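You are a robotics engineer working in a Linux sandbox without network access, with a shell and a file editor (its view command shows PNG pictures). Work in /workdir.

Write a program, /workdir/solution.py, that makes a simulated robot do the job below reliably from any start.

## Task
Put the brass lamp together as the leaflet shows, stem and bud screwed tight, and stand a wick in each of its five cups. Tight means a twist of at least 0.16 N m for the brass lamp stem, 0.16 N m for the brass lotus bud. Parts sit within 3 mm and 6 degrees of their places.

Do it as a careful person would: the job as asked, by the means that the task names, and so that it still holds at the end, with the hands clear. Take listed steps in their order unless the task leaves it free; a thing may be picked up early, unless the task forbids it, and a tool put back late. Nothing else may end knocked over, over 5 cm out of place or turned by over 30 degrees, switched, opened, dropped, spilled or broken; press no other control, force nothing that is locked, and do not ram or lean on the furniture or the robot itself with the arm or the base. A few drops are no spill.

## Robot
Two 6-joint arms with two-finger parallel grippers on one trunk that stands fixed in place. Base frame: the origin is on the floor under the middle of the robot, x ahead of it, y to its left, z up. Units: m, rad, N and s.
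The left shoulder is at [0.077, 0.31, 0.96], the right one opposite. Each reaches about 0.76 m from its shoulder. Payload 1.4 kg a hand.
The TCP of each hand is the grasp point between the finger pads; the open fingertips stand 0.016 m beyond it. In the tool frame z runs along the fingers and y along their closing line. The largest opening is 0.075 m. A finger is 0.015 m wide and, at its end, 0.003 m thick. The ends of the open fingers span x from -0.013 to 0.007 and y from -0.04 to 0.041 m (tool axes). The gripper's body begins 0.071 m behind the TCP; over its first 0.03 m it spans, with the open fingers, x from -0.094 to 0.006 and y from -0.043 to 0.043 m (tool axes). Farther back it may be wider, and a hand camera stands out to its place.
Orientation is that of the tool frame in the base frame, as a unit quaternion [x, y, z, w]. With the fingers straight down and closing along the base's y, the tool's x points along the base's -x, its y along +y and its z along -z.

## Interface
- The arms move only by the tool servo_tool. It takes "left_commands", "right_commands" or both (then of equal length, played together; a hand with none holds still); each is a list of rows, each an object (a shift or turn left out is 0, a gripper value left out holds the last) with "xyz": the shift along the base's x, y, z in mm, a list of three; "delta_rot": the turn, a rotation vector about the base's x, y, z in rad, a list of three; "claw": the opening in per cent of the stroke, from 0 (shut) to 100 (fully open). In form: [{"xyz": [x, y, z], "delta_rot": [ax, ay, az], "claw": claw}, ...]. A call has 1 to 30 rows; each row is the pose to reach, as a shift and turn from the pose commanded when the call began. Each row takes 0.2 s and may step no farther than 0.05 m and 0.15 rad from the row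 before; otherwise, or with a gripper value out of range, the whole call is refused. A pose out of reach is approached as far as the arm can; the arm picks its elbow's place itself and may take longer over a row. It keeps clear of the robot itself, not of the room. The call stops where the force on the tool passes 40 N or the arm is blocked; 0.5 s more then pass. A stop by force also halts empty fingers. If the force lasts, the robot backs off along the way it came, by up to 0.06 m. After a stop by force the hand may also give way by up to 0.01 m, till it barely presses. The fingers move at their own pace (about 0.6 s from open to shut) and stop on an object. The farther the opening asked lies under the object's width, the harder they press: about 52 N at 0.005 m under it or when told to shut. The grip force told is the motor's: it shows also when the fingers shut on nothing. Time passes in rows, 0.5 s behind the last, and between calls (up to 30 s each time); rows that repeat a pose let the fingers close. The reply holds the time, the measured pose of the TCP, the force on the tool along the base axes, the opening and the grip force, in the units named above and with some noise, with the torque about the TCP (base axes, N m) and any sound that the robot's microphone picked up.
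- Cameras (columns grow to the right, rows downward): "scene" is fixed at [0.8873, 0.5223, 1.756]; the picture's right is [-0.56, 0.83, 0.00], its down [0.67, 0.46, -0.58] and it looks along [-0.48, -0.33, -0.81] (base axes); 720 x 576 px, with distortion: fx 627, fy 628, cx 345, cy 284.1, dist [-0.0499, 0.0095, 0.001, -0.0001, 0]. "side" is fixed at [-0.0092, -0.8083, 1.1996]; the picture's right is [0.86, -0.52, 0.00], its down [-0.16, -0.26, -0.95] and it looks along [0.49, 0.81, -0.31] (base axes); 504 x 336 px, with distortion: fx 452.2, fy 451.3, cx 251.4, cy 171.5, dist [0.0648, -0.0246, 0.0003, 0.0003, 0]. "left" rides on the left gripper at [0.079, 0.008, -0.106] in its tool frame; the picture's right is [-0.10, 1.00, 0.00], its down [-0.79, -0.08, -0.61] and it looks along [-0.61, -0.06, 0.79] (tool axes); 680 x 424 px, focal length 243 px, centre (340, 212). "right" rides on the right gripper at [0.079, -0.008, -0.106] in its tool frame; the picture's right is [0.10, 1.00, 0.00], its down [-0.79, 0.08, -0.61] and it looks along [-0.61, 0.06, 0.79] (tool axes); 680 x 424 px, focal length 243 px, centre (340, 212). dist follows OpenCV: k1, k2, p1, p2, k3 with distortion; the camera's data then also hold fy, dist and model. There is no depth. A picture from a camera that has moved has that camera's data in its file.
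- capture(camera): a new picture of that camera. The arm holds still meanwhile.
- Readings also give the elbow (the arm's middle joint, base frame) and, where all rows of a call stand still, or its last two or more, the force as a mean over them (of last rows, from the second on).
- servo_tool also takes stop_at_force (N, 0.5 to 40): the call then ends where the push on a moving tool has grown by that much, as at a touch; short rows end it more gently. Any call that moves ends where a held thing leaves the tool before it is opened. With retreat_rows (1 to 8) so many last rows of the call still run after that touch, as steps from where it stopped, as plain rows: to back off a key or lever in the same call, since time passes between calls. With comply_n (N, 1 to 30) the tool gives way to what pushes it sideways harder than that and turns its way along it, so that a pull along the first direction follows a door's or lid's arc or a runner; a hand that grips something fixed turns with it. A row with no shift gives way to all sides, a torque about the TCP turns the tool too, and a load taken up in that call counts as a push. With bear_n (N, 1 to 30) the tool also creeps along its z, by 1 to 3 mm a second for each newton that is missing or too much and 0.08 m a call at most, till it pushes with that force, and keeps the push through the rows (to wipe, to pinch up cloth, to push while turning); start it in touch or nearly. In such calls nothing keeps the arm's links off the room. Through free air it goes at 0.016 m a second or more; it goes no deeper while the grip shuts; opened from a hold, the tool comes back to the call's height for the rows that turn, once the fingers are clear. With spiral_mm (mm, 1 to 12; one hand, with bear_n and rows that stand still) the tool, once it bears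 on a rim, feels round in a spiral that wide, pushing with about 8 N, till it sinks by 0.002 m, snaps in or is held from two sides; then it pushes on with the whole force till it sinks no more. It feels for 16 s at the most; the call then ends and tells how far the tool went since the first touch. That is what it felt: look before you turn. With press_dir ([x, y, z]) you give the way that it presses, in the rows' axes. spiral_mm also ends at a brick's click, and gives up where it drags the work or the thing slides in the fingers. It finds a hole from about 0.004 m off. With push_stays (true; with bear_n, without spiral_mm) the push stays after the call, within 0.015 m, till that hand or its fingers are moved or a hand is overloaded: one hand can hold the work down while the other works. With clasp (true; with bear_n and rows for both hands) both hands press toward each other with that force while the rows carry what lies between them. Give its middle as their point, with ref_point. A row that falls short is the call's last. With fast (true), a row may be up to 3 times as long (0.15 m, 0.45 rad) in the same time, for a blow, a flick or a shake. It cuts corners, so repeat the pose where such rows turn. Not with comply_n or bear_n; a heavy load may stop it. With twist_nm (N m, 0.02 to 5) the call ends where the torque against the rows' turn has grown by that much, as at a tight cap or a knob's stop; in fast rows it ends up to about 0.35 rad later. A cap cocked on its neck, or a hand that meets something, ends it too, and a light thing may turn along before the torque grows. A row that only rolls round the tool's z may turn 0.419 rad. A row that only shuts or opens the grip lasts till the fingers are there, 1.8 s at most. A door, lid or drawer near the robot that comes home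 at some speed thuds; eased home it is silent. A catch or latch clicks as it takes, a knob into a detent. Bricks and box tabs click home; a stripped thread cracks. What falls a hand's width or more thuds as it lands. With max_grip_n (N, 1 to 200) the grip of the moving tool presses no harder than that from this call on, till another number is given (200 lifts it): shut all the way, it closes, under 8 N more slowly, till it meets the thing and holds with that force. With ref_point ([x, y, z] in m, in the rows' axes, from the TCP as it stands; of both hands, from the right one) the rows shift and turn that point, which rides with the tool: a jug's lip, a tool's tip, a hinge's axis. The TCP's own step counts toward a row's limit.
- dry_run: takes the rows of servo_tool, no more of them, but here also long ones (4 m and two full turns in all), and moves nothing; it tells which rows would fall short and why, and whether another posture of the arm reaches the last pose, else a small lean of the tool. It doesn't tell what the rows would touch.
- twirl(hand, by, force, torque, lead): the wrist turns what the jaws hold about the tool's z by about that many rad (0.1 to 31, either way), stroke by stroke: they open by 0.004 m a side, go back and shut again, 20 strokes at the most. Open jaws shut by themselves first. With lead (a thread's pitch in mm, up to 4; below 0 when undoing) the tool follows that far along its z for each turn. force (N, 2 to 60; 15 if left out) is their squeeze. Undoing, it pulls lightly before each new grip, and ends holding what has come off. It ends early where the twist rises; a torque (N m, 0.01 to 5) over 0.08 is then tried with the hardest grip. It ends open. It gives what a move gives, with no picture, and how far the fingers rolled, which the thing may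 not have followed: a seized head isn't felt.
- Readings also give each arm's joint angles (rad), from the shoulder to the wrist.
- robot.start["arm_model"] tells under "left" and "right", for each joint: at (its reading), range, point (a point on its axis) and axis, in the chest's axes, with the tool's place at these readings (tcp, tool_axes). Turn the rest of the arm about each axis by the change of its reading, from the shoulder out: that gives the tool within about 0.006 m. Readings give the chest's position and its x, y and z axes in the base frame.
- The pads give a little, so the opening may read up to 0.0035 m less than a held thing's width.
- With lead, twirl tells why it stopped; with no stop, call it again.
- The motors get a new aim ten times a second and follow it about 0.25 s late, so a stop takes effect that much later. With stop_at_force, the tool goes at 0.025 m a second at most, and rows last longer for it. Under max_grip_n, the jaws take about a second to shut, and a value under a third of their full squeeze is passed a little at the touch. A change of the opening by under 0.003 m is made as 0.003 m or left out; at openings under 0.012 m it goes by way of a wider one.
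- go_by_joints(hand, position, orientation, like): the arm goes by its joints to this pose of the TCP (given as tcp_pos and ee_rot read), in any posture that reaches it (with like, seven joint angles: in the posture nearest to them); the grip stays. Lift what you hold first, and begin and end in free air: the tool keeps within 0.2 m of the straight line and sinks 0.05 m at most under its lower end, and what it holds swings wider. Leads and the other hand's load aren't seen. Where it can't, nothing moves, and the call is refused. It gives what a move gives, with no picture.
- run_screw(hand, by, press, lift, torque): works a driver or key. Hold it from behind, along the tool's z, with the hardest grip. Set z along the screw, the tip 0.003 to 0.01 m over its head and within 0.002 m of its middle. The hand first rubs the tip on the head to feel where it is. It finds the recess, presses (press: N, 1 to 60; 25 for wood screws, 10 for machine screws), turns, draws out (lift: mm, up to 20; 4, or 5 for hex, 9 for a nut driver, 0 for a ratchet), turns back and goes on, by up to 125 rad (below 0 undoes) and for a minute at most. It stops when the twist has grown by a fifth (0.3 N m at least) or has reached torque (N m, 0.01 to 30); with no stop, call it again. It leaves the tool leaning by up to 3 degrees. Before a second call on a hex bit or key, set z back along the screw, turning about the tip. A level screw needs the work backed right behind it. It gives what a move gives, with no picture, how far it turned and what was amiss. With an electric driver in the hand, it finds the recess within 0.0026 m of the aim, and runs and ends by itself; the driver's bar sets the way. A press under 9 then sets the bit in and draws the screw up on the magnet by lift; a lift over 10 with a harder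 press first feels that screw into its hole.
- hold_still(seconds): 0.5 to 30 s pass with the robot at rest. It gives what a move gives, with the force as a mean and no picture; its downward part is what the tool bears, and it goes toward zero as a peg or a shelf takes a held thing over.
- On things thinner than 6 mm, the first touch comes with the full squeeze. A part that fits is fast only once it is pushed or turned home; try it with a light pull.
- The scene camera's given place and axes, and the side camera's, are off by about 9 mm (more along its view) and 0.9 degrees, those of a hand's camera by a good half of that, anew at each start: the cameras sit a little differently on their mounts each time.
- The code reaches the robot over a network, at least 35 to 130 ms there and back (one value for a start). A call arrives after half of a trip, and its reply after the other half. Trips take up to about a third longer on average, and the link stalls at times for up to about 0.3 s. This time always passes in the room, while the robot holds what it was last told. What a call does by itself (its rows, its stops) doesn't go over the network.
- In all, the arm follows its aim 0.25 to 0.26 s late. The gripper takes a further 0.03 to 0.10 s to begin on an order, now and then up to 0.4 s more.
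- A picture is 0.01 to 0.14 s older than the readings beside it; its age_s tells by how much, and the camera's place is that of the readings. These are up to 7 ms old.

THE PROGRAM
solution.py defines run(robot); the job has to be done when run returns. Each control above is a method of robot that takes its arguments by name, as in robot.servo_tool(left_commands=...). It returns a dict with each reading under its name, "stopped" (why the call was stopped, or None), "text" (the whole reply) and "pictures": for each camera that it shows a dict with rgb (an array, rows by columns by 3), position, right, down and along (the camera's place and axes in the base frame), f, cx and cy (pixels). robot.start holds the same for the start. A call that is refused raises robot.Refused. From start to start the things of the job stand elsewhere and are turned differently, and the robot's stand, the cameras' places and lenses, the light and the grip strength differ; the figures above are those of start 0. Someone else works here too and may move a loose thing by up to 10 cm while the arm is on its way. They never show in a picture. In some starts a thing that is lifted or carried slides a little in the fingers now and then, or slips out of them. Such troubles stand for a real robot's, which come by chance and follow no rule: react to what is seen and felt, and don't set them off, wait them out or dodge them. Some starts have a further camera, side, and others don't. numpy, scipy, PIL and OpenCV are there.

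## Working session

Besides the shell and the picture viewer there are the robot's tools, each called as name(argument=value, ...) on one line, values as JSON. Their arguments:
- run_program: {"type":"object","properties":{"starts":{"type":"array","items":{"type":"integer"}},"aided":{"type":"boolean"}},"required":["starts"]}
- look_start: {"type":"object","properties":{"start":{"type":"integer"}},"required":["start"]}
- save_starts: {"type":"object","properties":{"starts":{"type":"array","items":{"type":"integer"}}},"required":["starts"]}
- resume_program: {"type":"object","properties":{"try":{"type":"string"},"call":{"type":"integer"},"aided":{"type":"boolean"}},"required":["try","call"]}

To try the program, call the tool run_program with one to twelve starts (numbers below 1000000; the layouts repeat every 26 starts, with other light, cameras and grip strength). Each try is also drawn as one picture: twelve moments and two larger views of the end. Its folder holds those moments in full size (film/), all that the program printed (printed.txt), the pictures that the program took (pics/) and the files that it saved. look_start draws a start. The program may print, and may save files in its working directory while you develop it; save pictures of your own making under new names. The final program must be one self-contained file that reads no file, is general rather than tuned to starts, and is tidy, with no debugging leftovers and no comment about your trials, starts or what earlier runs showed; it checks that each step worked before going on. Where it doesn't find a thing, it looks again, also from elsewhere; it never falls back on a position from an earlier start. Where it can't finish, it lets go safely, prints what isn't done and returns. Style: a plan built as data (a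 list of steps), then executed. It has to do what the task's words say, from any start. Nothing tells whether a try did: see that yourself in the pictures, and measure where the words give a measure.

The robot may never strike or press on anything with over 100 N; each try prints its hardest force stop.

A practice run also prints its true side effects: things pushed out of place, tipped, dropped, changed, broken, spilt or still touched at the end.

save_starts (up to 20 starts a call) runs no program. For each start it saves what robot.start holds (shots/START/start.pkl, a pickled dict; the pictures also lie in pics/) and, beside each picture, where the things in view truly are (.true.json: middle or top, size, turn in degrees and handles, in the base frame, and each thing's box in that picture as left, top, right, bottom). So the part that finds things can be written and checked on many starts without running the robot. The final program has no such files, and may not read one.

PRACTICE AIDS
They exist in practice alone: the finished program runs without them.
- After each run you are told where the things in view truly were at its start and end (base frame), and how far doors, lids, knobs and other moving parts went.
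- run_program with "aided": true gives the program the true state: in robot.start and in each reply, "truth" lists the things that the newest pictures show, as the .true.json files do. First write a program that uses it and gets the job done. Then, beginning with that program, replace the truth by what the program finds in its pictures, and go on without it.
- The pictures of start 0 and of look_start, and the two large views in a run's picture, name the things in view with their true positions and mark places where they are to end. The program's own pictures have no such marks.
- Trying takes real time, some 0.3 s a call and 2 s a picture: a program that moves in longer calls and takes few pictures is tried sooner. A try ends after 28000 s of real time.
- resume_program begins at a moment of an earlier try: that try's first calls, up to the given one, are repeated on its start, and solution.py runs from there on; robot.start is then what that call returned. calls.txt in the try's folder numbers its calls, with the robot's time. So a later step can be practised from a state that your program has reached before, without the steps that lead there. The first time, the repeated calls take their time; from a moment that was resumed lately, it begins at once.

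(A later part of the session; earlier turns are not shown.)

```bash
cd /workdir && cat dev/src/70_job.py
```

```text
# ---------------------------------------------------------------- the job

SURVEY = {  # tool poses for the first pictures: x, y, z, heading, lean, roll
    "left": [(0.27, 0.28, 1.06, -0.1, 0.6, 0.0), (0.42, 0.2, 1.06, -0.2, 0.5, 0.0), (0.30, 0.10, 0.96, -0.2, 0.1, 0.0),
             (0.38, 0.06, 0.96, -0.6, 0.15, 1.1), (0.46, 0.05, 0.96, -0.1, 0.3, 0.0), (0.38, -0.03, 0.98, -1.2, 0.4, 0.0),
             (0.33, -0.04, 0.95, -0.8, 0.15, -0.9)],
    "right": [(0.33, -0.47, 0.97, -0.3, 0.3, 0.0), (0.37, -0.45, 0.88, 0.2, 0.25, 0.0), (0.28, -0.30, 1.04, 0.0, 0.6, 0.0),
              (0.40, -0.30, 0.96, 0.0, 0.1, 1.2), (0.52, -0.27, 0.95, 0.0, 0.25, 0.0), (0.43, -0.17, 0.98, 1.0, 0.35, 0.0),
              (0.27, -0.17, 0.95, 0.1, 0.05, 0.0), (0.38, -0.08, 0.96, 0.6, 0.15, -1.1), (0.47, -0.08, 0.955, 0.1, 0.3, 0.0),
              (0.35, 0.06, 0.97, 0.8, 0.3, 0.0)]}
SEATS = {FOOT: 0.0, DISH: 42 * MM, STEM: 56 * MM, RING: 155 * MM, BUD: 171 * MM}  # heights in the finished lamp
STUDS = {DISH: FOOT, STEM: FOOT, RING: STEM, BUD: STEM}  # on whose stud each part goes
THREAD, PITCH = 3.3 * MM, 1.1 * MM  # how far the stem and the bud go down as they are screwed on, and in one turn
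TIGHT = 0.22  # N m; the task asks for 0.16
CUP_FLOORS = CUPS @ shift(z=2.5 * MM)
SEATED = np.r_[2 * MM, 2 * MM, 2 * MM, 0.01, 0.01, 0.2]  # doubts about a part on the lamp,
GRIPPED = np.r_[[1.2 * MM] * 3, [0.03] * 3]  # about one in the hand,
SLIPPED = np.r_[[5 * MM] * 3, [0.2] * 3]  # and about one that has slid there


def best_fit(trials, views, screens, reaches=(8, 5, 3, 2)):
    """Fit each (part, doubt) and give the best part; a later one has to be clearly better."""
    best = None
    for part, doubt in trials:
        fit_outline(part, views, doubt, screens, reaches)
        if best is None or part.match > best.match + 0.04:
            best = part
    return best


class Job:
    """What is known of the counter and the lamp, and the steps that work on them."""

    def __init__(self, robot):
        self.arms = [Arm(robot, name) for name in SURVEY]
        self.chance = np.random.default_rng(0)
        self.scene = None
        self.lamp, self.cups = {}, {}  # the parts put together, by shape, and the wicks, by cup
        self.turned = {}  # how far the stem and the bud have been screwed on
        self.last_seen = None  # where a part got lost

    def loose(self, shape):
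        return [part for part in self.scene.without(*self.lamp.values(), *self.cups.values()) if part.shape is shape]

    # moving

    def move(self, arm, pose, opening=None):
        goal, slack = arm.backward(pose)
        if slack < 0:
            raise Trouble("a pose is out of reach")
        postures = plan_path(arm, self.scene, goal, max(arm.width, opening or 0), self.chance)
        note("move", arm.name, pose[:3, 3], len(postures))
        arm.run(eased(arm, postures), opening)
        arm.trim(postures[-1] - postures[-2])

    def park(self, arm):
        pose = tool_pose(0.15, 0.56 * arm.side, 1.07, 1.25 * arm.side, 0.5)
        if norm(arm.pose[:3, 3] - pose[:3, 3]) > 0.05:
            self.move(arm, pose)

    def travel(self, arm, pose, opening=None):
        """Bring one hand to the pose, with the other out of its way."""
        self.park(self.arms[arm is self.arms[0]])
        self.move(arm, pose, opening)

    def back_off(self, arm):
        arm.follow(straight(arm.pose, arm.pose @ shift(z=-RUN_UP), 8 * MM))

    def lift(self, arm):
        arm.follow(straight(arm.pose, shift(z=LIFT) @ arm.pose, 6 * MM))

    # looking

    def views_of(self, arm, part, near, eyes=(), count=2, lowest=0.0):
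        """Pictures of the part from round the pose near, from sides unlike each other and the given eyes."""
        views = []
        for _ in range(count):
            self.travel(arm, plan_vantage(arm, self.scene, part, near, [*eyes, *(view.eye for view in views)], self.chance, lowest))
            views.append(arm.look())
        return views

    def views_from_above(self, part, lowest=0.0):
        x, y, z = part.middle
        arm = min(self.arms, key=lambda arm: abs(y - 0.8 * arm.base[1] - 0.2 * arm.pose[1, 3]))
        away = part.middle - arm.base
        near = tool_pose(x, y, z, np.arctan2(away[1], away[0]), np.clip(3.5 * (norm(away[:2]) - 0.38), 0, 0.9))
        return self.views_of(arm, part, shift(z=max(0.05, lowest - z - 0.02)) @ near @ shift(z=-0.05), lowest=lowest)

    def survey(self):
        """Calibrate both hands and find the board, the mat and the parts."""
        aside = lambda arm: arm.follow(straight(arm.pose, tool_pose(0.22, 0.36 * arm.side, 1.0, 0, 0.1), 0.04, 0.13))
        views = []
        for arm, other in (self.arms, self.arms[::-1]):
            aside(other)
            for place in SURVEY[arm.name]:
                arm.follow(straight(arm.pose, tool_pose(*place), 0.04, 0.12))
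                views.append(arm.look())
        calibrate(self.arms, views)
        board = find_board(views)
        self.scene = scene = Scene(board, find_mat(views, board))
        for shape in (FOOT, DISH, RING, STEM, BUD, WICK):
            places = scene.places_for(shape, board[:3, 3] + (0, 0.04, 0), np.array([0.18, 0.36]))
            scene.parts += search(shape, views, places, scene, len(CUPS) if shape is WICK else 1)
        note("survey", board[:3, 3], self.scene.mat[:3, 3], *[f"\n   {p.shape.name} {p.middle} {p.tilt / DEG:.0f} {p.match:.2f}" for p in scene.parts])

    def seek(self, shape, wanted=1):
        """Look over the counter, from the likeliest place on, till so many loose parts of this shape are known."""
        scene, views = self.scene, []
        likeliest = transform(scene.board.pose, PEG + (0.04, 0, 0)) if self.last_seen is None else self.last_seen
        spots = transform(scene.board.pose, grid((-0.13, -0.27, 0), (0.13, 0.39, 0), 0.13).reshape(-1, 3))
        for spot in [likeliest, *sorted(spots, key=lambda spot: norm(spot - likeliest))]:
            missing = wanted - len(self.loose(shape))
            if missing <= 0:
                break
            with suppress(Trouble):
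                mark = Part(WICK, shift(*spot[:2], scene.ground(spot)))
                views = views[-6:] + self.views_from_above(mark, lowest=0.87 if STEM in self.lamp else 0.93)
                scene.parts += search(shape, views, scene.places_for(shape, spot, 0.1), scene, missing)
            note("seek", shape.name, spot, [(p.middle, round(p.match, 2)) for p in self.loose(shape)])
        self.last_seen = None
        if not self.loose(shape):
            raise Trouble(f"the {shape.name} wasn't found")
        return self.loose(shape)

    def refind(self, part, views):
        """Bring a loose part in line with fresh views; if it has gone far, the step has to begin again."""
        scene, shape, before = self.scene, part.shape, part.middle
        trials = [(Part(shape, part.pose), ANYHOW)]
        if part.tilt < 12 * DEG:
            yaw = np.arctan2(part.pose[1, 0], part.pose[0, 0])
            trials.insert(0, (Part(shape, shift(*part.pose[:2, 3], scene.ground(before)) @ turn("z", yaw)), STANDING))
        found = best_fit(trials, views, scene.screens(part))
        scene.parts.remove(part)
        note("refind", shape.name, (twist_between(part.pose, found.pose) * 1e3).round(1), "tilt %.0f match %.2f colour %.2f" % (found.tilt / DEG, found.match, colour_share(found, views)), [v.id for v in views])
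        if found.match < 0.7 or colour_share(found, views) < 0.6:
            near = search(shape, views, scene.places_for(shape, before, 0.12), scene, 1)
            if not near:
                self.last_seen = before
                raise Trouble(f"the {shape.name} is no longer there")
            found = near[0]
        part.pose, part.match = found.pose, found.match
        scene.parts.append(part)
        if norm(part.middle - before) > 15 * MM:
            raise Trouble(f"the {shape.name} has been moved")

    def height_of(self, shape):
        """How high a part sits on the lamp just now."""
        return SEATS[shape] + (max(THREAD - PITCH * self.turned[shape] / (2 * np.pi), 0) if shape in self.turned else 0)

    def refind_lamp(self, views):
        """Bring the lamp in line with fresh views; if it has gone far, the step has to begin again."""
        round_parts = [part for part in self.lamp.values() if part.shape is not RING]
        whole = Shape("lamp", [(part.shape.bodies[0][0], shift(z=self.height_of(part.shape))) for part in round_parts], core=(0, 0))
        before = shift(*self.lamp[FOOT].pose[:2, 3], TABLE)
        found = best_fit([(Part(whole, before), STANDING)], views, self.scene.screens(*round_parts))
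        if found.match < 0.55:
            screens = self.scene.screens(*self.lamp.values(), *self.cups.values())
            trials = [(found, STANDING)] + [(Part(whole, pose), STANDING) for pose in brassy_places(whole, before, views)]
            found = best_fit(trials, views, screens)
        note("lamp", (twist_between(self.lamp[FOOT].pose, found.pose) * 1e3).round(1), "match %.2f" % found.match, [v.id for v in views])
        if found.match < 0.45:
            raise Trouble("the lamp can't be made out")
        for shape, part in self.lamp.items():
            part.pose = found.pose @ shift(z=self.height_of(shape)) @ turn("z", np.arctan2(part.pose[1, 0], part.pose[0, 0]))
        if RING in self.lamp:
            ring = self.lamp[RING]
            trials = [(Part(RING, ring.pose @ turn("z", yaw * DEG)), SEATED) for yaw in (0, 12, -12, 24, -24, 36)]
            best = best_fit(trials, views, self.scene.screens(ring), reaches=(5, 3, 2))
            note("ring", (twist_between(ring.pose, best.pose) * 1e3).round(1), "match %.2f" % best.match)
            ring.pose, ring.match = best.pose, best.match
            for cup, wick in self.cups.items():
                wick.pose = ring.pose @ CUP_FLOORS[cup]
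        if norm(found.pose[:3, 3] - before[:3, 3]) > 15 * MM:
            raise Trouble("the lamp has been moved")

    def refind_held(self, arm, views):
        """See how the part sits in the hand."""
        views = [view.as_from(arm.joints) for view in views]
        tool = views[0].tool
        found = best_fit([(arm.held.moved(tool), doubt) for doubt in (GRIPPED, SLIPPED)], views, [], reaches=(6, 4, 3, 2))
        note("held", found.shape.name, (twist_between(tool @ arm.held.pose @ shift(*found.shape.middle), found.pose @ shift(*found.shape.middle)) * 1e3).round(1), "match %.2f" % found.match, "w %.1f" % (arm.width * 1e3), [v.id for v in views])
        if found.match > 0.4:
            arm.held = found.moved(inverse(tool))

    # taking and giving

    def take(self, part, goals):
        """Pick the part up in a grip that suits one of the goals or a resting place; gives the route."""
        shape = part.shape
        route = plan_route(self.arms, self.scene, part, goals)
        if route.arm:
            near = route.take @ shift(z=-RUN_UP)
            views = self.views_of(route.arm, part, near, [(near @ route.arm.mount)[:3, 3]])
        else:
            views = self.views_from_above(part)
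        self.refind(part, views)
        route = plan_route(self.arms, self.scene, part, goals)
        if not route.arm:
            raise Trouble(f"the {shape.name} is out of reach")
        arm, planned = route.arm, part.pose
        note("route", shape.name, arm.name, "%.1f" % route.cost, (inverse(part.pose) @ route.take)[:3, 2:].T, "relay" * all(route.goal is not goal for goal in goals))
        self.travel(arm, route.take @ shift(z=-RUN_UP), route.width + FINGER_ROOM)
        views.append(arm.look())
        last = best_fit([(Part(shape, planned), SEATED)], views[-1:], self.scene.screens(part))
        self.refind(part, views if last.match > 0.4 else views[-1:])
        take = part.pose @ inverse(planned) @ route.take
        arm.approach(take, -RUN_UP * take[:3, 2])
        arm.grip(0, 5 if shape is WICK else 8 if route.width > 0.04 else 200)
        note("gripped", shape.name, "%.1f" % (arm.width * 1e3), (twist_between(take, arm.pose) * 1e3).round(1))
        if not 0.4 * route.width < arm.width < route.width + 4 * MM:
            raise Trouble(f"the {shape.name} isn't between the fingers")
        self.scene.parts.remove(part)
        arm.held = part.moved(inverse(arm.pose))
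        pads = transform(inverse(take), part.middle)[1] - arm.held.middle[1]
        arm.held = arm.held.moved(shift(y=pads))  # the jaws centre it
        arm.burden_point = arm.held.middle
        arm.bear(shape.weight)
        self.lift(arm)
        self.check_hold(arm)
        return route

    def check_hold(self, arm):
        if arm.width < 0.3 * arm.held.shape.width:
            raise Trouble(f"the {arm.held.shape.name} has slipped out")

    def let_go(self, arm):
        """Open the hand and draw it back; gives the part as it was left."""
        part, arm.held = arm.held.moved(arm.pose), None
        self.scene.parts.append(part)
        arm.bear(0)
        arm.grip(arm.width + FINGER_ROOM)
        self.back_off(arm)
        return part

    def set_down(self, arm, goals):
        """Put the held part at one of the goals; gives that goal's number and the part."""
        k, pose = plan_giving(arm, self.scene, goals)
        self.travel(arm, shift(z=LIFT) @ pose)
        held = arm.held
        self.refind_held(arm, [arm.look()])
        if norm(held.skin - arm.held.skin).max() > MM:
            pose = plan_giving(arm, self.scene, goals[k:k + 1])[1]
        above = shift(z=8 * MM) @ pose
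        asked = arm.approach(above, (LIFT - 8 * MM) * UP)
        arm.follow(straight(above, pose, 3 * MM) + (asked - above))
        note("down", (twist_between(pose, arm.pose) * 1e3).round(1), "rise %.1f" % (1e3 * ((pose @ arm.held.pose)[2, 3] - goals[k][2, 3])))
        self.check_hold(arm)
        return k, self.let_go(arm)

    def fetch(self, part, goals):
        """Get the part into a hand that can put it at one of the goals, by way of resting places if need be."""
        for _ in range(3):
            route = self.take(part, goals)
            if any(route.goal is goal for goal in goals):
                return route
            part = self.set_down(route.arm, [route.goal])[1]
        raise Trouble(f"no grip on the {part.shape.name} will do")

    def recover(self):
        """Empty the hands and draw them back."""
        for arm in self.arms:
            if arm.held and arm.width > 0.3 * arm.held.shape.width:
                with suppress(Trouble):
                    self.lift(arm)
                self.set_down(arm, resting_places(self.scene, arm.held.moved(arm.pose), self.scene.parts))
                continue
            if arm.held:
                self.last_seen, arm.held = arm.pose[:3, 3], None
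            arm.bear(0)
            arm.grip(np.clip(arm.width + FINGER_ROOM, 0.03, MAX_OPENING))
            if self.scene and clearances(arm, self.scene, arm.joints[None], arm.width)[1].min() < MARGIN:
                self.back_off(arm)

    # the steps

    def find_foot(self):
        for shape in (STEM, FOOT):
            part = self.seek(shape)[0]
        self.lamp[FOOT] = part
        self.scene.mind_leaflet(part)

    def mount(self, shape):
        """Put a part on its stud."""
        if shape in self.lamp:
            return
        place = lambda: self.lamp[FOOT].pose @ shift(z=SEATS[shape])
        carrier = self.lamp[STUDS[shape]]
        route = self.fetch(self.seek(shape)[0], [place()])
        arm, depth = route.arm, SEATS[carrier.shape] + carrier.shape.height - SEATS[shape]
        views = self.views_of(arm, carrier, shift(z=depth + 0.03) @ route.give)
        self.refind_lamp(views)
        self.refind_held(arm, views)
        seated = plan_giving(arm, self.scene, [place()])[1]
        self.travel(arm, shift(z=depth + 0.02) @ seated)
        views.append(arm.look())
        self.refind_lamp(views)
        self.refind_held(arm, views[-1:])
        stud = best_fit([(Part(carrier.shape, carrier.pose), SEATED)], views, self.scene.screens(carrier), reaches=(3, 2))
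        note("stud", (twist_between(carrier.pose, stud.pose) * 1e3).round(1), "%.2f" % stud.match)
        seat = stud.pose @ shift(z=carrier.shape.height - depth)
        seated = plan_giving(arm, self.scene, [seat])[1]
        self.thread(arm, shift(z=seat[2, 3] - (seated @ arm.held.pose)[2, 3]) @ seated, depth)
        part = self.let_go(arm)
        self.lamp[shape] = part
        if shape in (STEM, BUD):
            self.turned[shape] = 0.0
        self.check_seat(arm, part)

    def thread(self, arm, seated, depth):
        """Feel for the stud, which reaches by depth above the seat, and slide the held part down on it."""
        seat, above = (seated @ arm.held.pose)[:3, 3], shift(z=depth + 6 * MM) @ seated
        spots = grid((-8 * MM, -8 * MM, 0), (8 * MM, 8 * MM, 0), 0.5 * MM).reshape(-1, 3)
        takes = lambda offset: np.exp(-(norm((spots - offset)[..., :2]) / (1.5 * MM)) ** 4)
        belief = 1 / (1 + (norm(spots) / (3 * MM)) ** 2) ** 2
        asked = arm.approach(above, 14 * MM * UP)
        for _ in range(20):
            spot = spots[(takes(spots[:, None]) @ belief).argmax()]
            start = shift(*spot) @ asked
            arm.follow([*straight(arm.pose, start, 6 * MM), start, *straight(start, shift(z=-19 * MM) @ start, 4 * MM)])
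            self.check_hold(arm)
            reached = (arm.pose @ arm.held.pose)[:3, 3] - seat
            note("peck", (spot[:2] * 1e3).round(1), ((reached - depth * UP) * 1e3).round(1), arm.force)
            if reached[2] < depth - 4.5 * MM:
                break
            belief *= (1 - 0.7 * takes(spot)) * (1 - 0.7 * takes(reached))
        else:
            raise Trouble(f"the {arm.held.shape.name} doesn't go on its stud")
        arm.follow(straight(arm.pose, shift(z=-reached[2] - 4 * MM) @ arm.pose, 4 * MM))
        note("seated", (((arm.pose @ arm.held.pose)[:3, 3] - seat) * 1e3).round(1), arm.force)

    def check_seat(self, arm, part):
        """See that a part is at its place on the lamp; if not, it counts as loose again."""
        views = [arm.look()]
        views += self.views_of(arm, part, arm.pose, [views[0].eye], count=1)
        self.refind_lamp(views)
        found = best_fit([(Part(part.shape, part.pose), SLIPPED)], views, self.scene.screens(part))
        miss = found.middle - part.middle
        note("seat", part.shape.name, (miss * 1e3).round(1), "tilt %.1f match %.2f" % (found.tilt / DEG, found.match))
        if found.match < 0.5 or norm(miss) > 5 * MM or found.tilt > 6 * DEG:
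            part.pose = found.pose
            del self.lamp[part.shape]
            raise Trouble(f"the {part.shape.name} doesn't sit right")

    def tighten(self, shape):
        """Turn a part clockwise, stroke by stroke, till the wrist feels it tight."""
        self.mount(shape)
        part = self.lamp[shape]
        arm, first, sweep = plan_strokes(self.arms, self.scene, part)
        note("strokes", arm.name, "%.0f" % (sweep / DEG), (inverse(part.pose) @ first)[:3, 2:].T)
        first = inverse(part.pose) @ first
        count = int(np.ceil(sweep / (35 * DEG)))
        legs = turn("z", -sweep / count * (np.arange(count)[:, None] + np.linspace(0.2, 1, 5))) @ first
        near = part.pose @ legs[count // 2, 0] @ shift(z=-RUN_UP)
        views = self.views_of(arm, part, near)
        self.refind_lamp(views)
        self.travel(arm, part.pose @ first @ shift(z=-RUN_UP), shape.width + FINGER_ROOM)
        arm.approach(part.pose @ first, -RUN_UP * (part.pose @ first)[:3, 2])

        def resistance(leg):
            arm.follow(part.pose @ leg)
            return arm.moment[2]

        def go_back():
            views = [arm.look()]
            arm.follow(part.pose @ np.r_[legs.reshape(-1, 4, 4)[-2::-1], [first]])
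            self.refind_lamp(views + [arm.look()])

        idle, tight = [resistance(leg) for leg in legs], 0
        note("idle", idle)
        while tight < 2:
            if self.turned[shape] > 45:
                self.turned[shape] = 0.0
                raise Trouble(f"the {shape.name} doesn't get tight")
            go_back()
            arm.grip(0)
            if arm.width < 0.5 * shape.width:
                raise Trouble(f"the {shape.name} isn't between the fingers")
            arm.burden_point = np.zeros(3)
            arm.bear(-1.5)
            for leg, friction in zip(legs, idle):
                torque = resistance(leg) - friction
                self.turned[shape] += sweep / count
                tight = tight + 1 if torque > TIGHT and self.turned[shape] > 12 else 0
                note("turn", "%.1f %.2f" % (self.turned[shape], torque), (twist_between(part.pose @ leg[-1], arm.pose) * 1e3).round(0), arm.force, "%.1f" % (arm.width * 1e3))
                if tight == 2:
                    break
            arm.bear(0)
            arm.grip(shape.width + FINGER_ROOM)
        self.turned[shape] = max(self.turned[shape], 2 * np.pi * THREAD / PITCH)
        self.back_off(arm)
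        self.check_seat(arm, part)

    def fill_cups(self, count):
        """Stand wicks in the cups till so many are filled."""
        while len(self.cups) < count:
            ring, free = self.lamp[RING], [cup for cup in range(len(CUPS)) if cup not in self.cups]
            goals = lambda: list(ring.pose @ CUP_FLOORS[free] @ shift(z=1.5 * MM))
            wick = min(self.seek(WICK), key=lambda wick: (wick.tries, wick.tilt < 30 * DEG, wick.middle[1]))
            wick.tries += 1
            route = self.fetch(wick, goals())
            arm = route.arm
            views = self.views_of(arm, ring, shift(z=LIFT) @ route.give)
            self.refind_lamp(views)
            self.refind_held(arm, views)
            k, wick = self.set_down(arm, goals())
            self.cups[free[k]] = wick
            views = [arm.look()]
            self.check_wicks(views + self.views_of(arm, wick, arm.pose, [views[0].eye], count=1), [free[k]])

    def check_wicks(self, views, cups):
        """See that wicks stand upright in the middle of these cups; those that don't count as loose again."""
        self.refind_lamp(views)
        for cup in cups:
            wick = self.cups[cup]
            found = best_fit([(Part(WICK, wick.pose), doubt) for doubt in (SEATED * (1, 1, 0.5, 1, 1, 1), SLIPPED)], views, self.scene.screens(wick))
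            miss = found.middle - wick.middle
            note("wick", cup, (miss * 1e3).round(1), "tilt %.1f match %.2f" % (found.tilt / DEG, found.match))
            if found.match < 0.5 or norm(miss[:2]) > 2.8 * MM or found.tilt > 6 * DEG:
                wick.pose = found.pose
                del self.cups[cup]
                raise Trouble("a wick doesn't stand right")

    def clear_hands(self):
        for arm in self.arms:
            self.park(arm)


PLAN = [
    ("look the counter over", Job.survey),
    ("find the foot", Job.find_foot),
    ("put the dish on the foot", Job.mount, DISH),
    ("stand the stem on the foot", Job.mount, STEM),
    ("screw the stem tight", Job.tighten, STEM),
    ("put the ring on the stem", Job.mount, RING),
    ("stand the bud on the stem", Job.mount, BUD),
    ("screw the bud tight", Job.tighten, BUD),
    *[(f"stand wick {count} in a cup", Job.fill_cups, count) for count in range(1, len(CUPS) + 1)],
    ("draw the hands back", Job.clear_hands),
]
ATTEMPTS = 6


def carry_out(job, title, action, *arguments):
    """Do one step, afresh after each trouble; tells whether it got done."""
    for _ in range(ATTEMPTS):
        try:
            action(job, *arguments)
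            return True
        except Trouble as trouble:
            print(f"{title}: {trouble}")
            note("TROUBLE", title, trouble)
        for _ in range(3):
            with suppress(Trouble):
                job.recover()
                break
    return False


def run(robot):
    job = Job(robot)
    for number, step in enumerate(PLAN):
        if not carry_out(job, *step):
            with suppress(Trouble):
                job.clear_hands()
            print("Not done: " + "; ".join(title for title, *_ in PLAN[number:]))
            return
    print("The lamp is put together, with a wick in each cup.")
```

```bash
cd /workdir && cat dev/build.py dev/harness.py dev/x_job.py dev/fake.py dev/off.py
```

```text
import sys,glob,base64,pickle,zlib
# build.py [harness.py] [state.pkl]  -> solution.py
src=''.join(open(f).read() for f in sorted(glob.glob('/workdir/dev/src/*.py')))
open('/workdir/dev/lamp.py','w').write(src)
if len(sys.argv)>1 and sys.argv[1]!='lib':
    src+='\n'+open('/workdir/dev/harness.py').read()
    if len(sys.argv)>2: src+='\nSTATE=%r\n'%base64.b85encode(zlib.compress(open(sys.argv[2],'rb').read())).decode()
    src+='\n'+open(sys.argv[1]).read()
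if len(sys.argv)<2 or sys.argv[1]!='lib': open('/workdir/solution.py','w').write(src)
import pickle,base64,zlib,traceback,time as _time
np.set_printoptions(precision=4,suppress=True,linewidth=220)
_OUT=open('out.txt','w'); _VIEWS=[]; _CALLS=[]
def note(*w):
    print('[%d]'%len(_CALLS),*w,file=_OUT); _OUT.flush()
_lk=Arm.look
def _look(arm):
    s=_lk(arm); pic=arm.picture; s.id=len(_VIEWS)
    _VIEWS.append(dict(hand=arm.name,pic={k:pic[k] for k in('f','cx','cy')},png=cv2.imencode('.png',np.asarray(pic['rgb']))[1],reading=s.reading.copy(),width=s.width,offset=arm.offset.copy(),mount=arm.mount.copy(),call=len(_CALLS),held=arm.held and (arm.held.shape.name,arm.held.pose.copy())))
    return s
Arm.look=_look
class Spy:
    def __init__(s,r): s.r=r; s.start=r.start; s.Refused=r.Refused; s.truth=r.start.get('truth')
    def __getattr__(s,n):
        def f(**k):
            o=getattr(s.r,n)(**k)
            if o.get('truth'): s.truth=o['truth']
            _CALLS.append((n,k,{a:b for a,b in o.items() if a!='pictures'}))
            return o
        return f
def dump(robot):
    pickle.dump(dict(views=_VIEWS,calls=_CALLS,start={k:v for k,v in robot.start.items() if k!='pictures'},cams={h:{k:v for k,v in p.items() if k!='rgb'} for h,p in robot.start.get('pictures',{}).items()}),open('log.pkl','wb'))
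def guarded(fn):
    def run(robot):
        r=Spy(robot)
        try: fn(r)
        except BaseException: note(traceback.format_exc()); print('EXC')
        finally: dump(r)
    return run
_POINTS={}
class _P(pickle.Pickler):
    def persistent_id(s,o):
        if isinstance(o,(Spy,)) or type(o).__name__=='Fake': return 'robot'
        if isinstance(o,Shape): return o.name
        if isinstance(o,View): return 'view'
        if isinstance(o,np.ndarray) and o.shape==(424,680,3): return 'rgb'
    def reducer_override(s,o):
        if isinstance(o,type) and globals().get(o.__name__) is o: return (eval,('_G[%r]'%o.__name__,))
        return NotImplemented
def freeze(state):
    import io;b=io.BytesIO();_P(b).dump(state);return b.getvalue()
def thaw(blob,robot):
    import io,builtins;builtins._G=globals()
    u=pickle.Unpickler(io.BytesIO(blob));u.persistent_load=lambda k:robot if k=='robot' else None if k=='view' else np.zeros((424,680,3),np.uint8) if k=='rgb' else globals()[k.upper()]
    return u.load()
def restore(robot): return thaw(zlib.decompress(base64.b85decode(STATE)),robot)
def checkpoint(name,state):
    note('checkpoint',name);open('state_%s_%d.pkl'%(name,len(_CALLS)),'wb').write(freeze(state))
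def main(robot):
    first=0
    if 'STATE' in globals():
        first,job=restore(robot)
        if 'PATCH' in globals(): first=PATCH(job,first)
    else: job=Job(robot)
    for number in range(first,min(len(PLAN),LAST)):
        note('STEP',PLAN[number][0],'t=%s'%(_CALLS[-1][2].get('time') if _CALLS else 0))
        if not carry_out(job,*PLAN[number]):
            print('FAILED',PLAN[number][0]);note('FAILED');return
        checkpoint('s%d'%(number+1),(number+1,job))
    note('DONE t=%s'%_CALLS[-1][2].get('time'))
LAST=99
run=guarded(main)
# logic test: kinematic robot, oracle vision.  fake.py [layouts]
from pl import *
import traceback
def play(n,verbose=False,setup=None):
    rng=np.random.default_rng(n);W=scene_of(n,rng);L,arms,V=load('007_start8');log=[];st=dict(t=0.,pics=0,hand=None,turn=0,plan=0)
    lamp.note=lambda *w:log.append(' '.join(map(str,w)))
    lamp.print=lambda *w:log.append('PRINT '+' '.join(map(str,w)))
    if setup: setup(W)
    job=Job.__new__(Job);rob=arms['left'].robot
    for h in('left','right'): rob.start['pictures'][h]=dict(rob.start['pictures'][h],rgb=np.zeros((424,680,3),np.uint8))
    Job.__init__(job,rob)
    def setj(a,q):
        for _ in range(4): a.motors=a.motors+q-a.joints
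        a.aim=a.motors.copy()
    def run(a,path,opening=None):
        st['t']+=.2*len(path)+.8;before=a.pose;setj(a,path[-1])
        if opening is not None: a.width=opening
        a.moment=np.zeros(3)
        if st['hand'] and st['hand'][0] is a:
            p=st['hand'][1];p.pose=a.pose@st['hand'][2]
            if not a.held: st['turn']+=abs(twist_between(before,a.pose)[5]);a.moment[2]=.4*(st['turn']>19)
    def grip(a,opening,force=200):
        st['t']+=1.5
        if opening==0:
            p=min(W.parts,key=lambda p:p.distance(a.pose[None,:3,3]+a.pose[None,:3,2]*.008)[0]+.1*norm(p.middle-a.pose[:3,3]));st['hand']=(a,p,inverse(a.pose)@p.pose);a.width=p.shape.width if a.width<.06 else p.shape.height
        else:
            if st['hand'] and st['hand'][0] is a:
                p=st['hand'][1];foot=W.parts[[q.shape for q in W.parts].index(FOOT)]
                if p.shape is not WICK and norm((p.pose-foot.pose)[:2,3])<.01: p.pose[2,3]=TABLE+SEATS[p.shape]+.002*(p.shape in(STEM,BUD))
                st['hand']=None
            a.width=opening
    def look(a):
        st['t']+=.3;st['pics']+=1;v=View(a,a.picture);v.id=st['pics'];return v
    def fit(part,views,doubt,others=(),reaches=None):
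        sh=FOOT if part.shape.name=='lamp' else part.shape
        q=min([p for p in W.parts if p.shape is sh],key=lambda p:norm(p.pose[:3,3]-part.pose[:3,3]))
        d=norm(q.pose[:3,3]-part.pose[:3,3]);part.match=.9*(d<.012)
        if d<.012:
            if sh is RING and abs((twist_between(part.pose,q.pose)[5]+.628)%1.2566-.628)>.15: part.match=.3
            part.pose=shift(*(q.pose[:3,3]-part.pose[:3,3]+rng.normal(0,.0003,3)))@part.pose
    def survey(j):
        j.scene=Scene(W.board.pose,W.mat);j.scene.parts=[Part(p.shape,p.pose.copy(),.9) for p in W.parts if p.shape not in HIDE];st['t']+=50
        setj(j.arms[0],j.arms[0].backward(tool_pose(.22,.36,1,0,.1))[0]);setj(j.arms[1],j.arms[1].backward(tool_pose(*SURVEY['right'][-1]))[0])
    def search(shape,views,places,scene,wanted):
        return [Part(shape,p.pose.copy(),.9) for p in W.parts if p.shape is shape and norm(places-transform(p.pose,shape.core*UP)).min()<.005 and all(norm(q.middle-p.middle)>.01 for q in scene.parts)][:wanted]
    Arm.run,Arm.grip,Arm.look=run,grip,look;Arm.bear=Arm.trim=lambda a,x:None
    lamp.fit_outline,lamp.search,lamp.colour_share=fit,search,lambda *a:1.
    t=time.time();ok=True
    for title,act,*args in PLAN:
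        log.append('STEP '+title+' t=%.0f'%st['t']);st['turn']=0
        try: ok=carry_out(job,title,survey if act is Job.survey else act,*args)
        except Exception: log.append(traceback.format_exc());ok=False;print(log[-1])
        if not ok: break
    o='%2d %s sim %.0f pics %d cpu %.0f relays %d'%(n,'ok' if ok else 'FAIL '+title,st['t'],st['pics'],time.time()-t,sum('relay' in l for l in log))+''.join('\n      '+l for l in dict.fromkeys(log) if l.startswith('PRINT'))
    open('/tmp/fake%d.txt'%n,'w').write('\n'.join(log));return o
HIDE=[SH[k] for k in os.environ.get('HIDE','').split()]
if __name__=='__main__':
    from multiprocessing import Pool
    for o in Pool(2).imap(play,[int(a) for a in sys.argv[1:]] or range(26)): print(o,flush=True)
# offline helpers: rebuild arms and views from a run's log
import sys,pickle,glob,json,time
sys.path.insert(0,'/workdir/dev')
import lamp
from lamp import *
np.set_printoptions(precision=3,suppress=True,linewidth=200)
class Fake:
    def __init__(s,start): s.start=start
def load(run,calibrated=False):
    L=pickle.load(open(f'/workdir/runs/{run}/log.pkl','rb'))
    st=dict(L['start']);st['pictures']=L['cams']
    rob=Fake(st);arms={h:Arm(rob,h) for h in('left','right')}
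    V=[]
    for i,d in enumerate(L['views']):
        a=arms[d['hand']]
        v=View(a,dict(d['pic'],rgb=cv2.imdecode(d['png'],1)));v.reading=d['reading'];v.width=d['width'];v.id=i;v.call=d['call'];V.append(v)
        if calibrated: a.offset=d['offset'].copy();a.mount=d['mount'].copy()
    return L,arms,V
def save(name,rgb): cv2.imwrite(f'/workdir/v/{name}.png',np.ascontiguousarray(rgb[...,::-1] if rgb.ndim==3 else rgb))
def tile(ims,cols):
    h=max(i.shape[0] for i in ims);w=max(i.shape[1] for i in ims)
    ims=[cv2.copyMakeBorder(i if i.ndim==3 else np.dstack([i]*3),0,h-i.shape[0]+2,0,w-i.shape[1]+2,0) for i in ims]
    while len(ims)%cols: ims.append(np.zeros_like(ims[0]))
    return np.vstack([np.hstack(ims[i:i+cols]) for i in range(0,len(ims),cols)])
def truth(n):
    out=[];on=False
    for l in open('/workdir/layouts.txt'):
        if l.startswith('=='): on=int(l.split()[1])==n%26
        elif on:
            nm=l[3:26].strip();c=eval(l[l.index('('):l.index(')')+1]);r=l[l.index(')')+1:]
            r=r[r.index(']')+1:].split() if ']' in r else ['0','0']
            out.append((nm,np.array(c),float(r[0]),float(r[1])))
    return out
import os
RUNS=['006_start4','006_start6']+sorted(os.path.basename(r) for r in glob.glob('/workdir/runs/007*'))
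def num(run): return int(run.split('start')[1])
def loadc(run):
    L,arms,V=load(run);c=pickle.load(open(f'/workdir/dev/cal_{run}.pkl','rb'))
    for h,a in arms.items(): a.offset,a.mount=c[0][h]
    for v,t in zip(V,c[1]): v.tweak=t
    for v in V: v.update()
    return L,arms,V
SH={s.name:s for s in(FOOT,DISH,STEM,RING,BUD,WICK)}
def true_parts(n):
    out=[]
    for nm,c,yaw,tilt in truth(n):
        for k,s in SH.items():
            if k in nm and 'switch' not in nm:
                out.append(Part(s,shift(*c)@turn('z',yaw*DEG)@turn('x',tilt*DEG)@shift(*-s.middle)))
    return out
def draw(part,v,others=(),size=220,pad=1.25):
    pts,px,out,_=visible_outline(part,v,others);c=v.project(part.middle)
    R=max(abs(v.project(transform(part.pose,part.shape.skin))-c).max()*pad,8);s=size/2/R
    im=cv2.warpAffine(v.rgb,np.array([[s,0,size/2-s*c[0]],[0,s,size/2-s*c[1]]]),(size,size),flags=cv2.INTER_CUBIC)
    for p in px: cv2.circle(im,tuple(np.int32(((p-c)*s+size/2)*16)),14,(0,0,255),-1,cv2.LINE_AA,4)
    cv2.putText(im,'%d %.2f'%(getattr(v,'id',0),part.match),(2,12),0,.4,(255,0,0));return im
def hz():
    src=open('/workdir/dev/harness.py').read();src=src[src.index('_POINTS={}'):];g=vars(lamp);g['Spy']=Fake;g['pickle']=pickle;exec(src,g);return g['freeze'],g['thaw']
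def loadr(run,state):
    L=pickle.load(open(f'/workdir/runs/{run}/log.pkl','rb'));S=hz()[1](open(state,'rb').read(),None);arms=S[0];V=[]
    for i,d in enumerate(L['views']):
        a=arms[d['hand']];v=View(a,dict(d['pic'],rgb=cv2.imdecode(d['png'],1)));v.reading=d['reading'];v.width=d['width'];v.id=i;v.call=d['call'];v.update();V.append(v)
    return L,S,V
def crop(v,c,R,size=300):
    c=v.project(c);s=size/2/R
    return cv2.warpAffine(v.rgb,np.array([[s,0,size/2-s*c[0]],[0,s,size/2-s*c[1]]]),(size,size),flags=cv2.INTER_CUBIC)
def axial(part,v,rmax,z0,z1,s=6,over=True):
    "picture resampled on the plane through the part's axis that faces the camera; profile drawn on the right half"
    e=transform(inverse(part.pose),v.eye);b=np.arctan2(e[1],e[0])+np.pi/2
    r,z=np.meshgrid(np.arange(-rmax,rmax,1/s),np.arange(z1,z0,-1/s))
    px=v.project(transform(part.pose,np.dstack([r*np.cos(b),r*np.sin(b),z]).reshape(-1,3)*MM)).reshape(r.shape+(2,))
    im=cv2.remap(v.rgb,px.astype(np.float32),None,cv2.INTER_CUBIC)
    pts=part.shape.outline(e,.5*MM)[0];n=np.array([e[0],e[1],0]);q=(e+(pts-e)*((e@n)/((e-pts)@n))[:,None])/MM
    for x,y in zip(q[:,0]*np.cos(b)+q[:,1]*np.sin(b),q[:,2]):
        if over: cv2.circle(im,(int((x+rmax)*s*16),int((z1-y)*s*16)),9,(0,0,255),-1,cv2.LINE_AA,4)
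    for y in range(int(np.ceil(z0/10)*10),int(z1),10): cv2.putText(im,'-%d'%y,(0,int((z1-y)*s)+4),0,.35,(255,255,255))
    return im
def loadj(run,state=None,step=None):
    "log, job (state after step), views"
    d=f'/workdir/runs/{run}';L=pickle.load(open(d+'/log.pkl','rb'))
    f=state or glob.glob(f'{d}/state_s{step}_*.pkl')[0];job=hz()[1](open(f,'rb').read(),None)[1];arms={a.name:a for a in job.arms};V=[]
    for i,e in enumerate(L['views']):
        a=arms[e['hand']];h=a.held;a.held=e['held'] and Part(SH[e['held'][0]],e['held'][1])
        v=View(a,dict(e['pic'],rgb=cv2.imdecode(e['png'],1)));a.held=h;v.reading=e['reading'];v.width=e['width'];v.id=i;v.call=e['call'];v.update();V.append(v)
        v.truth=L['calls'][e['call']-1][2].get('truth')
    return L,job,V
def drawm(part,v,others=(),size=300,pad=1.25,reach=2):
    "outline coloured by whether an edge was found: green hit, red miss"
    pts,px,out,_=visible_outline(part,v,others);c=v.project(part.middle)
    R=min(max(abs(v.project(part.skin)-c).max()*pad,8),300);s=size/2/R
    im=cv2.warpAffine(v.rgb,np.array([[s,0,size/2-s*c[0]],[0,s,size/2-s*c[1]]]),(size,size),flags=cv2.INTER_CUBIC if s>1 else cv2.INTER_AREA)
    if len(pts):
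        miss,plain=find_edges(v,px,out,reach,part.shape.brass);h=np.minimum(plain/.04,1)*np.clip(2-abs(miss)/.7,0,1)
        for p,k in zip(px,h): cv2.circle(im,tuple(np.int32(((p-c)*s+size/2)*16)),16,(0,160,0) if k>.5 else (255,0,255),-1,cv2.LINE_AA,4)
        cv2.putText(im,'%d %.2f n%d'%(v.id,h.mean(),len(h)),(2,12),0,.45,(0,0,255))
    return im
def whole_of(job,shapes=None):
    ps=[p for p in job.lamp.values() if p.shape is not RING and(shapes is None or p.shape in shapes)]
    return Part(Shape("lamp",[(p.shape.bodies[0][0],shift(z=job.height_of(p.shape))) for p in ps],core=(0,0)),job.lamp[FOOT].pose)
```

View /workdir/start0/pics/000_scene.png

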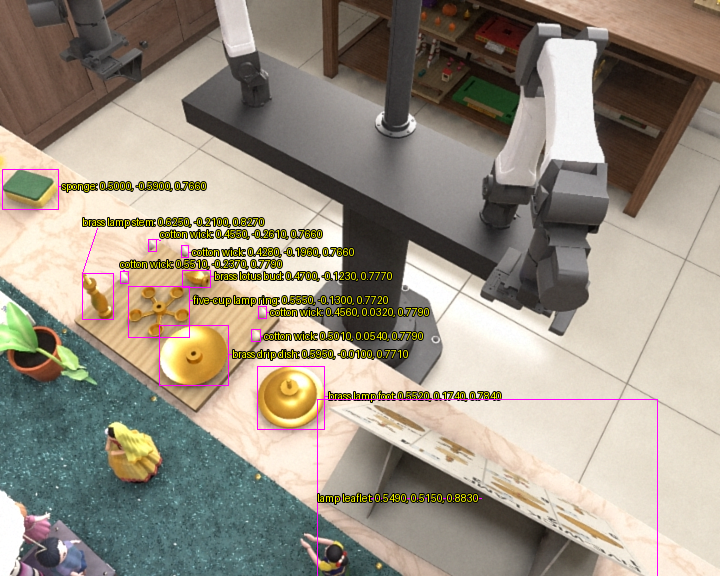

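```bash
cd /workdir && ls runs/017_start8 | head -30; grep -v "^\[[0-9]*\] \(move\|adjust\|spot\|turn\|approach\)" runs/017_start8/out.txt | cut -c1-170 | head -120; cat dev/pl.py
```

```text
calls.txt
film
film.png
log.pkl
out.txt
pics
printed.txt
solution.py
state_s1_36.pkl
state_s2_36.pkl
state_s3_94.pkl
state_s4_123.pkl
state_s5_285.pkl
state_s6_314.pkl
state_s7_376.pkl
state_s8_578.pkl
[0] STEP look the counter over t=0
[36] survey [ 0.398 -0.098  0.764] [ 0.523  -0.0991  0.    ] 
   foot [0.4162 0.1797 0.7837] 0 0.76 
   dish [ 0.4395 -0.0124  0.7712] 0 0.92 
   ring [ 0.4035 -0.1323  0.7721] 0 0.87 
   stem [ 0.4685 -0.2129  0.8273] 0 0.82 
   bud [ 0.4066 -0.2288  0.7763] 90 0.94 
   wick [ 0.3668 -0.2425  0.7801] 0 0.93 
   wick [ 0.3383 -0.0217  0.7799] 0 0.91 
   wick [ 0.4864 -0.1369  0.7796] 0 0.89 
   wick [ 0.5195 -0.0436  0.7684] 29 0.87 
   wick [ 0.2587 -0.1426  0.7568] 93 0.80
[36] checkpoint s1
[36] STEP find the foot t=None
[36] checkpoint s2
[36] STEP put the dish on the foot t=None
[43] refind dish [ -0.3  -0.    0.2   1.   -1.8 -16.9] tilt 0 match 0.81 colour 0.90 [17, 18]
[43] route dish left 1.1 [[ 0.     0.    -1.   ]
 [ 0.    -0.     0.023]] 
[45] refind dish [-0.2 -0.2  0.   0.   0.7 -4.5] tilt 0 match 0.84 colour 0.93 [17, 18, 19]
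[48] gripped dish 25.0 [ 0.2 -0.  -0.5 -0.5  0.5  0.9]
[54] lamp [  -1.1   -0.5    1.3   -4.9    7.2 -124. ] match 0.42 [20, 21]
[54] TROUBLE put the dish on the foot the lamp can't be made out
[56] held dish [-0.3  0.3 -0.  11.9 -0.7  1.7] match 0.88 w 25.0 [22]
[60] down [-0.2  1.   1.   2.2 -1.9  0.6] rise -0.0
[69] refind dish [ -0.1  -0.8  -0.4 -15.8   1.6  39. ] tilt 0 match 0.68 colour 0.95 [23, 24]
[69] route dish left 0.7 [[ 0.    -0.    -1.   ]
 [-0.    -0.     0.023]] 
[71] refind dish [-0.  -0.5  0.2 13.5  9.6 52.7] tilt 0 match 0.76 colour 0.96 [23, 24, 25]
[75] gripped dish 25.0 [-0.5  0.3 -0.6  3.9  0.2 -0.1]
[81] lamp [-1.7 -0.1  1.1  2.5 -3.6  7.7] match 0.56 [26, 27]
[81] held dish [-0.6  0.2  0.1  3.4  7.7 -6.9] match 0.85 w 25.0 [26, 27]
[83] lamp [ 0.  -0.4 -0.1  5.   3.7 42.5] match 0.52 [26, 27, 28]
[83] held dish [-0.   0.   0.  -0.9  1.5 -0.9] match 0.86 w 25.0 [28]
[83] stud [  0.    0.1  -0.2   2.4   2.1 -16.3] 0.52
[87] peck [0. 0.] [ 0.  -0.5 -9.8] [ 0.  -0.2 -0.9]
[88] seated [-0.4 -0.3 -0.4] [-0.2  0.3  2.2]
[94] lamp [  0.9  -1.   -0.1  -6.2  -8.6 109.6] match 0.82 [29, 30]
[94] seat dish [-0.2 -0.3  0.5] tilt 0.3 match 0.81
[94] checkpoint s3
[94] STEP stand the stem on the foot t=None
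[100] refind stem [  0.7   0.4   1.6  -0.9  -1.3 133.6] tilt 0 match 0.51 colour 0.88 [31, 32]
[100] route stem right 0.2 [[ 0.7071  0.     -0.7071]
 [-0.0014 -0.      0.0954]] 
[102] refind stem [  -0.     0.    -0.    -1.3    1.9 -100.4] tilt 0 match 0.65 colour 0.89 [31, 32, 33]
[104] gripped stem 22.6 [ 0.8  0.1  0.1 -0.3  3.8  5.3]
[110] lamp [  0.2   1.9   1.1  -0.7   7.7 -21.2] match 0.52 [34, 35]
[110] held stem [  0.7   0.9  -0.2 -28.8  11.  -10. ] match 0.87 w 22.6 [34, 35]
[112] lamp [-0.3 -0.8 -0.3  3.4  2.2 55.2] match 0.48 [34, 35, 36]
[112] held stem [-0.1 -0.2 -0.1 10.1 -6.3 -0.5] match 0.87 w 22.6 [36]
[112] stud [-0.7 -0.7  0.3 -0.8  6.4 21.7] 0.50
[116] peck [0. 0.] [ 1.6  0.6 -8. ] [ 0.3 -0.1  2.7]
[117] seated [1.6 0.7 4. ] [-0.9  1.   2.5]
[123] lamp [ -0.5   0.7   1.9  -7.   -0.1 -64. ] match 0.84 [37, 38]
[123] seat stem [-0.2 -0.9  0.7] tilt 0.3 match 0.92
[123] checkpoint s4
[123] STEP screw the stem tight t=None
[123] strokes left 110 [[ 0.2241  0.1294 -0.9659]
 [-0.0009 -0.0005  0.0439]]
[130] lamp [  0.5  -1.1  -3.    2.2  -3.  -39.3] match 0.87 [39, 40]
[130] TROUBLE screw the stem tight there is no free path
[134] strokes left 110 [[ 0.2241  0.1294 -0.9659]
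 [-0.0009 -0.0005  0.0439]]
[138] lamp [ 0.5 -0.2  0.3  0.8 -1.8 23.8] match 0.84 [41, 42]
[138] TROUBLE screw the stem tight there is no free path
[142] strokes left 110 [[ 0.2241  0.1294 -0.9659]
 [-0.0009 -0.0005  0.0439]]
[146] lamp [ 0.1  0.5 -0.3 -1.1  0.4 31.9] match 0.86 [43, 44]
[148] TROUBLE screw the stem tight the hand is blocked
[153] strokes left 110 [[ 0.2432  0.0885 -0.9659]
 [-0.0005 -0.0002  0.0959]]
[157] lamp [  -1.3   -0.7   -0.2   -2.1    3.  -173. ] match 0.91 [45, 46]
[163] idle [np.float64(0.05), np.float64(0.08), np.float64(0.07), np.float64(0.05)]
[166] lamp [  0.4  -0.7  -0.1  -2.4   1.8 -53.4] match 0.77 [47, 48]
[177] lamp [ -0.4   0.1   0.    1.    0.1 -43. ] match 0.75 [49, 50]
[188] lamp [ -0.2  -0.1   0.1  -0.3   0.5 -58.1] match 0.78 [51, 52]
[199] lamp [  0.2  -0.1   0.1   0.8  -0.7 -86.9] match 0.75 [53, 54]
[210] lamp [  0.3  -0.1  -0.   -2.3  -1.2 -74.5] match 0.76 [55, 56]
[221] lamp [ -0.5   0.8  -0.3   0.9   1.9 -75.3] match 0.75 [57, 58]
[232] lamp [  -0.    -0.4    0.    -0.9   -0.3 -102. ] match 0.77 [59, 60]
[243] lamp [  -0.2   -0.2    0.    -1.2    1.  -127.5] match 0.75 [61, 62]
[254] lamp [   0.2   -0.4   -0.1   -1.6   -0.9 -150.1] match 0.75 [63, 64]
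[265] lamp [  -0.3   -0.1    0.1   -2.1    0.8 -164.4] match 0.73 [65, 66]
[276] lamp [   0.1    0.4   -0.    -0.5   -1.5 -165.6] match 0.73 [67, 68]
[285] lamp [   1.4    1.7    0.5    4.6   -6.1 -169. ] match 0.85 [69, 70]
[285] seat stem [-0.1 -0.   0.4] tilt 0.3 match 0.88
[285] checkpoint s5
[285] STEP put the ring on the stem t=None
[289] refind ring [-0.1  0.3 -0.3  5.  -4.1  4.5] tilt 0 match 0.88 colour 0.99 [71, 72]
[289] route ring left 0.7 [[ 0.0868 -0.4924 -0.866 ]
 [-0.001   0.0057  0.0235]] 
[291] refind ring [ 0.1 -0.   0.3 -2.5  0.6 -1.1] tilt 0 match 0.84 colour 0.98 [71, 72, 73]
[295] gripped ring 22.6 [ 1.4 -0.4  0.2 -1.2 -1.   3. ]
[301] lamp [  -0.    -0.5   -0.4   -6.4   -0.8 -254. ] match 0.83 [74, 75]
[301] held ring [-0.3  0.2  0.1  1.6 -3.1  2.7] match 0.84 w 22.6 [74, 75]
[303] lamp [  -0.7    0.1    0.1   -0.4    1.6 -306.3] match 0.79 [74, 75, 76]
[303] held ring [-0.2  0.   0.1  1.5  0.5  2.2] match 0.85 w 22.6 [76]
[303] stud [-0.2  0.   0.2  0.3  2.6 63.4] 0.80
[307] peck [0. 0.] [ -0.6   0.2 -13. ] [-0.1 -0.1  0.3]
[308] seated [ 0.1 -0.4 -0.6] [ 0.1 -0.4  2.3]
[314] lamp [  -0.2    0.1    0.1   -3.5    3.  -399.5] match 0.78 [77, 78]
[314] ring [ 0.6 -0.8  0.3 -2.7 -7.5 21.4] match 0.74
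[314] seat ring [-0.  -0.5  0.1] tilt 0.1 match 0.81
[314] checkpoint s6
[314] STEP stand the bud on the stem t=None
[321] refind bud [ -1.5  -0.2   1.4 -13.9  20.9  10.2] tilt 90 match 0.77 colour 0.86 [79, 80]
[321] route bud right 0.9 [[-0.433   0.75   -0.5   ]
 [ 0.0043 -0.0075  0.028 ]] 
[323] refind bud [   0.4    0.1   -0.6   51.4 -107.    -3.5] tilt 90 match 0.65 colour 0.87 [79, 80, 81]
[326] gripped bud 25.7 [ 0.1 -0.   0.6 -0.8  0.   4.6]
[332] lamp [  -0.6    1.2    2.5    3.3    5.2 -581.1] match 0.45 [82, 83]
[332] TROUBLE stand the bud on the stem the lamp can't be made out
[337] held bud [ 1.   0.5 -0.  -5.7 -9.1  0.2] match 0.86 w 25.7 [84]
[341] down [-0.3  0.4  0.7  0.1  3.1  1.2] rise 0.0
[351] refind bud [   0.1   -1.    -1.7    0.7   -5.5 -258.8] tilt 0 match 0.43 colour 0.77 [85, 86]
[351] route bud left 0.1 [[ 0.1664 -0.1983 -0.9659]
 [-0.001   0.0012  0.0288]] 
[353] refind bud [   0.5   -0.5   -0.3   -5.    -7.9 -179.9] tilt 0 match 0.75 colour 0.89 [85, 86, 87]
[357] gripped bud 25.7 [ 0.5 -1.6 -0.8  1.2 -1.2 -2.9]
[363] lamp [   1.8    0.5   -0.4    5.3   -9.5 -283.6] match 0.84 [88, 89]
from off import *
L,arms,V=load('007_start8');A=list(arms.values())
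MATX={}
def scene_of(n,rng):
    T=truth(n);ring=[t for t in T if 'lamp ring' in t[0]][0];yaw=(ring[2]+90)*DEG*(n!=12);stem=[t for t in T if 'lamp stem' in t[0]][0]
    B=shift(*stem[1][:2],BOARD)@turn('z',yaw)@shift(-.07,.115);S=Scene(B,shift(round((B[0,3]+.125-.03)/.05)*.05+.03,B[1,3]));S.parts=[]
    for nm,c,y,t in T:
        sh=[s for k,s in SH.items() if nm.endswith(k) and('lamp' in nm or 'brass' in nm or 'cotton' in nm)]
        if not sh: continue
        sh=sh[0]
        if sh is RING: S.parts.append(Part(sh,shift(*(c-[.0044*np.cos(yaw)*-1,0,.008]))@turn('z',yaw)));continue
        if t<3: S.parts.append(Part(sh,shift(*c)@shift(*-sh.middle)));continue
        cand=[Part(sh,along(c,(np.sin(t*DEG)*np.cos(h),np.sin(t*DEG)*np.sin(h),np.cos(t*DEG)))@shift(*-sh.middle)) for h in rng.permutation(np.arange(0,360,10))*DEG]
        pen=np.array([min(S.distance(p.skin,S.parts).min(),-.0015) for p in cand]);S.parts.append(cand[pen.argmax()])
    S.mind_leaflet([p for p in S.parts if p.shape is FOOT][0]);return S
def lean(pose,part): l=inverse(part)@pose;return int(round(np.arctan2(-l[2,0],-l[2,2])/DEG))
def one(n,move=None):
    S=scene_of(n,np.random.default_rng(n));g=lambda s:[p for p in S.parts if p.shape is s];foot=g(FOOT)[0];o='%2d'%n;t=time.time()
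    if move: o+=move(S,foot)
    def carry(p,goal):
        s=' |'+p.shape.name[0]
        for k in range(3):
            r=plan_route(A,S,p,goal)
            if not np.isfinite(r.cost): s+='!!!';break
            s+=' %s%d%s:%.1f'%(r.arm.name[0].upper(),lean(r.take,p.pose),'ax'*int(r.width>.04),r.cost)
            p.pose=r.goal
            if any(r.goal is q for q in goal): break
        p.pose=goal.pop(int(np.argmin([norm(q[:3,3]-p.pose[:3,3]) for q in goal])));return s
    for sh,h in((DISH,42),(STEM,56),(RING,155),(BUD,171)):
        p=g(sh)[0];o+=carry(p,[foot.pose@shift(z=h*MM)])
        if sh in(STEM,BUD):
            c,a,ps=plan_strokes(A,S,p);o+=' (none)' if a is None else ' (%s%d x%d)'%(a.name[0].upper(),lean(ps[0],p.pose),10*len(ps)-10)
    cups=list(g(RING)[0].pose@CUPS@shift(z=.0045));W=g(WICK)
    for w in sorted(W,key=lambda w:(w.tilt<1,w.middle[1])):
        tl=w.tilt/DEG;o+=carry(w,cups)+('[%d]'%tl if tl>3 else '')
    return o+' t%.0f'%(time.time()-t)
if __name__=='__main__':
    from multiprocessing import Pool
    for o in Pool(2).imap(one,[int(a) for a in sys.argv[1:]] or range(26)): print(o)
```

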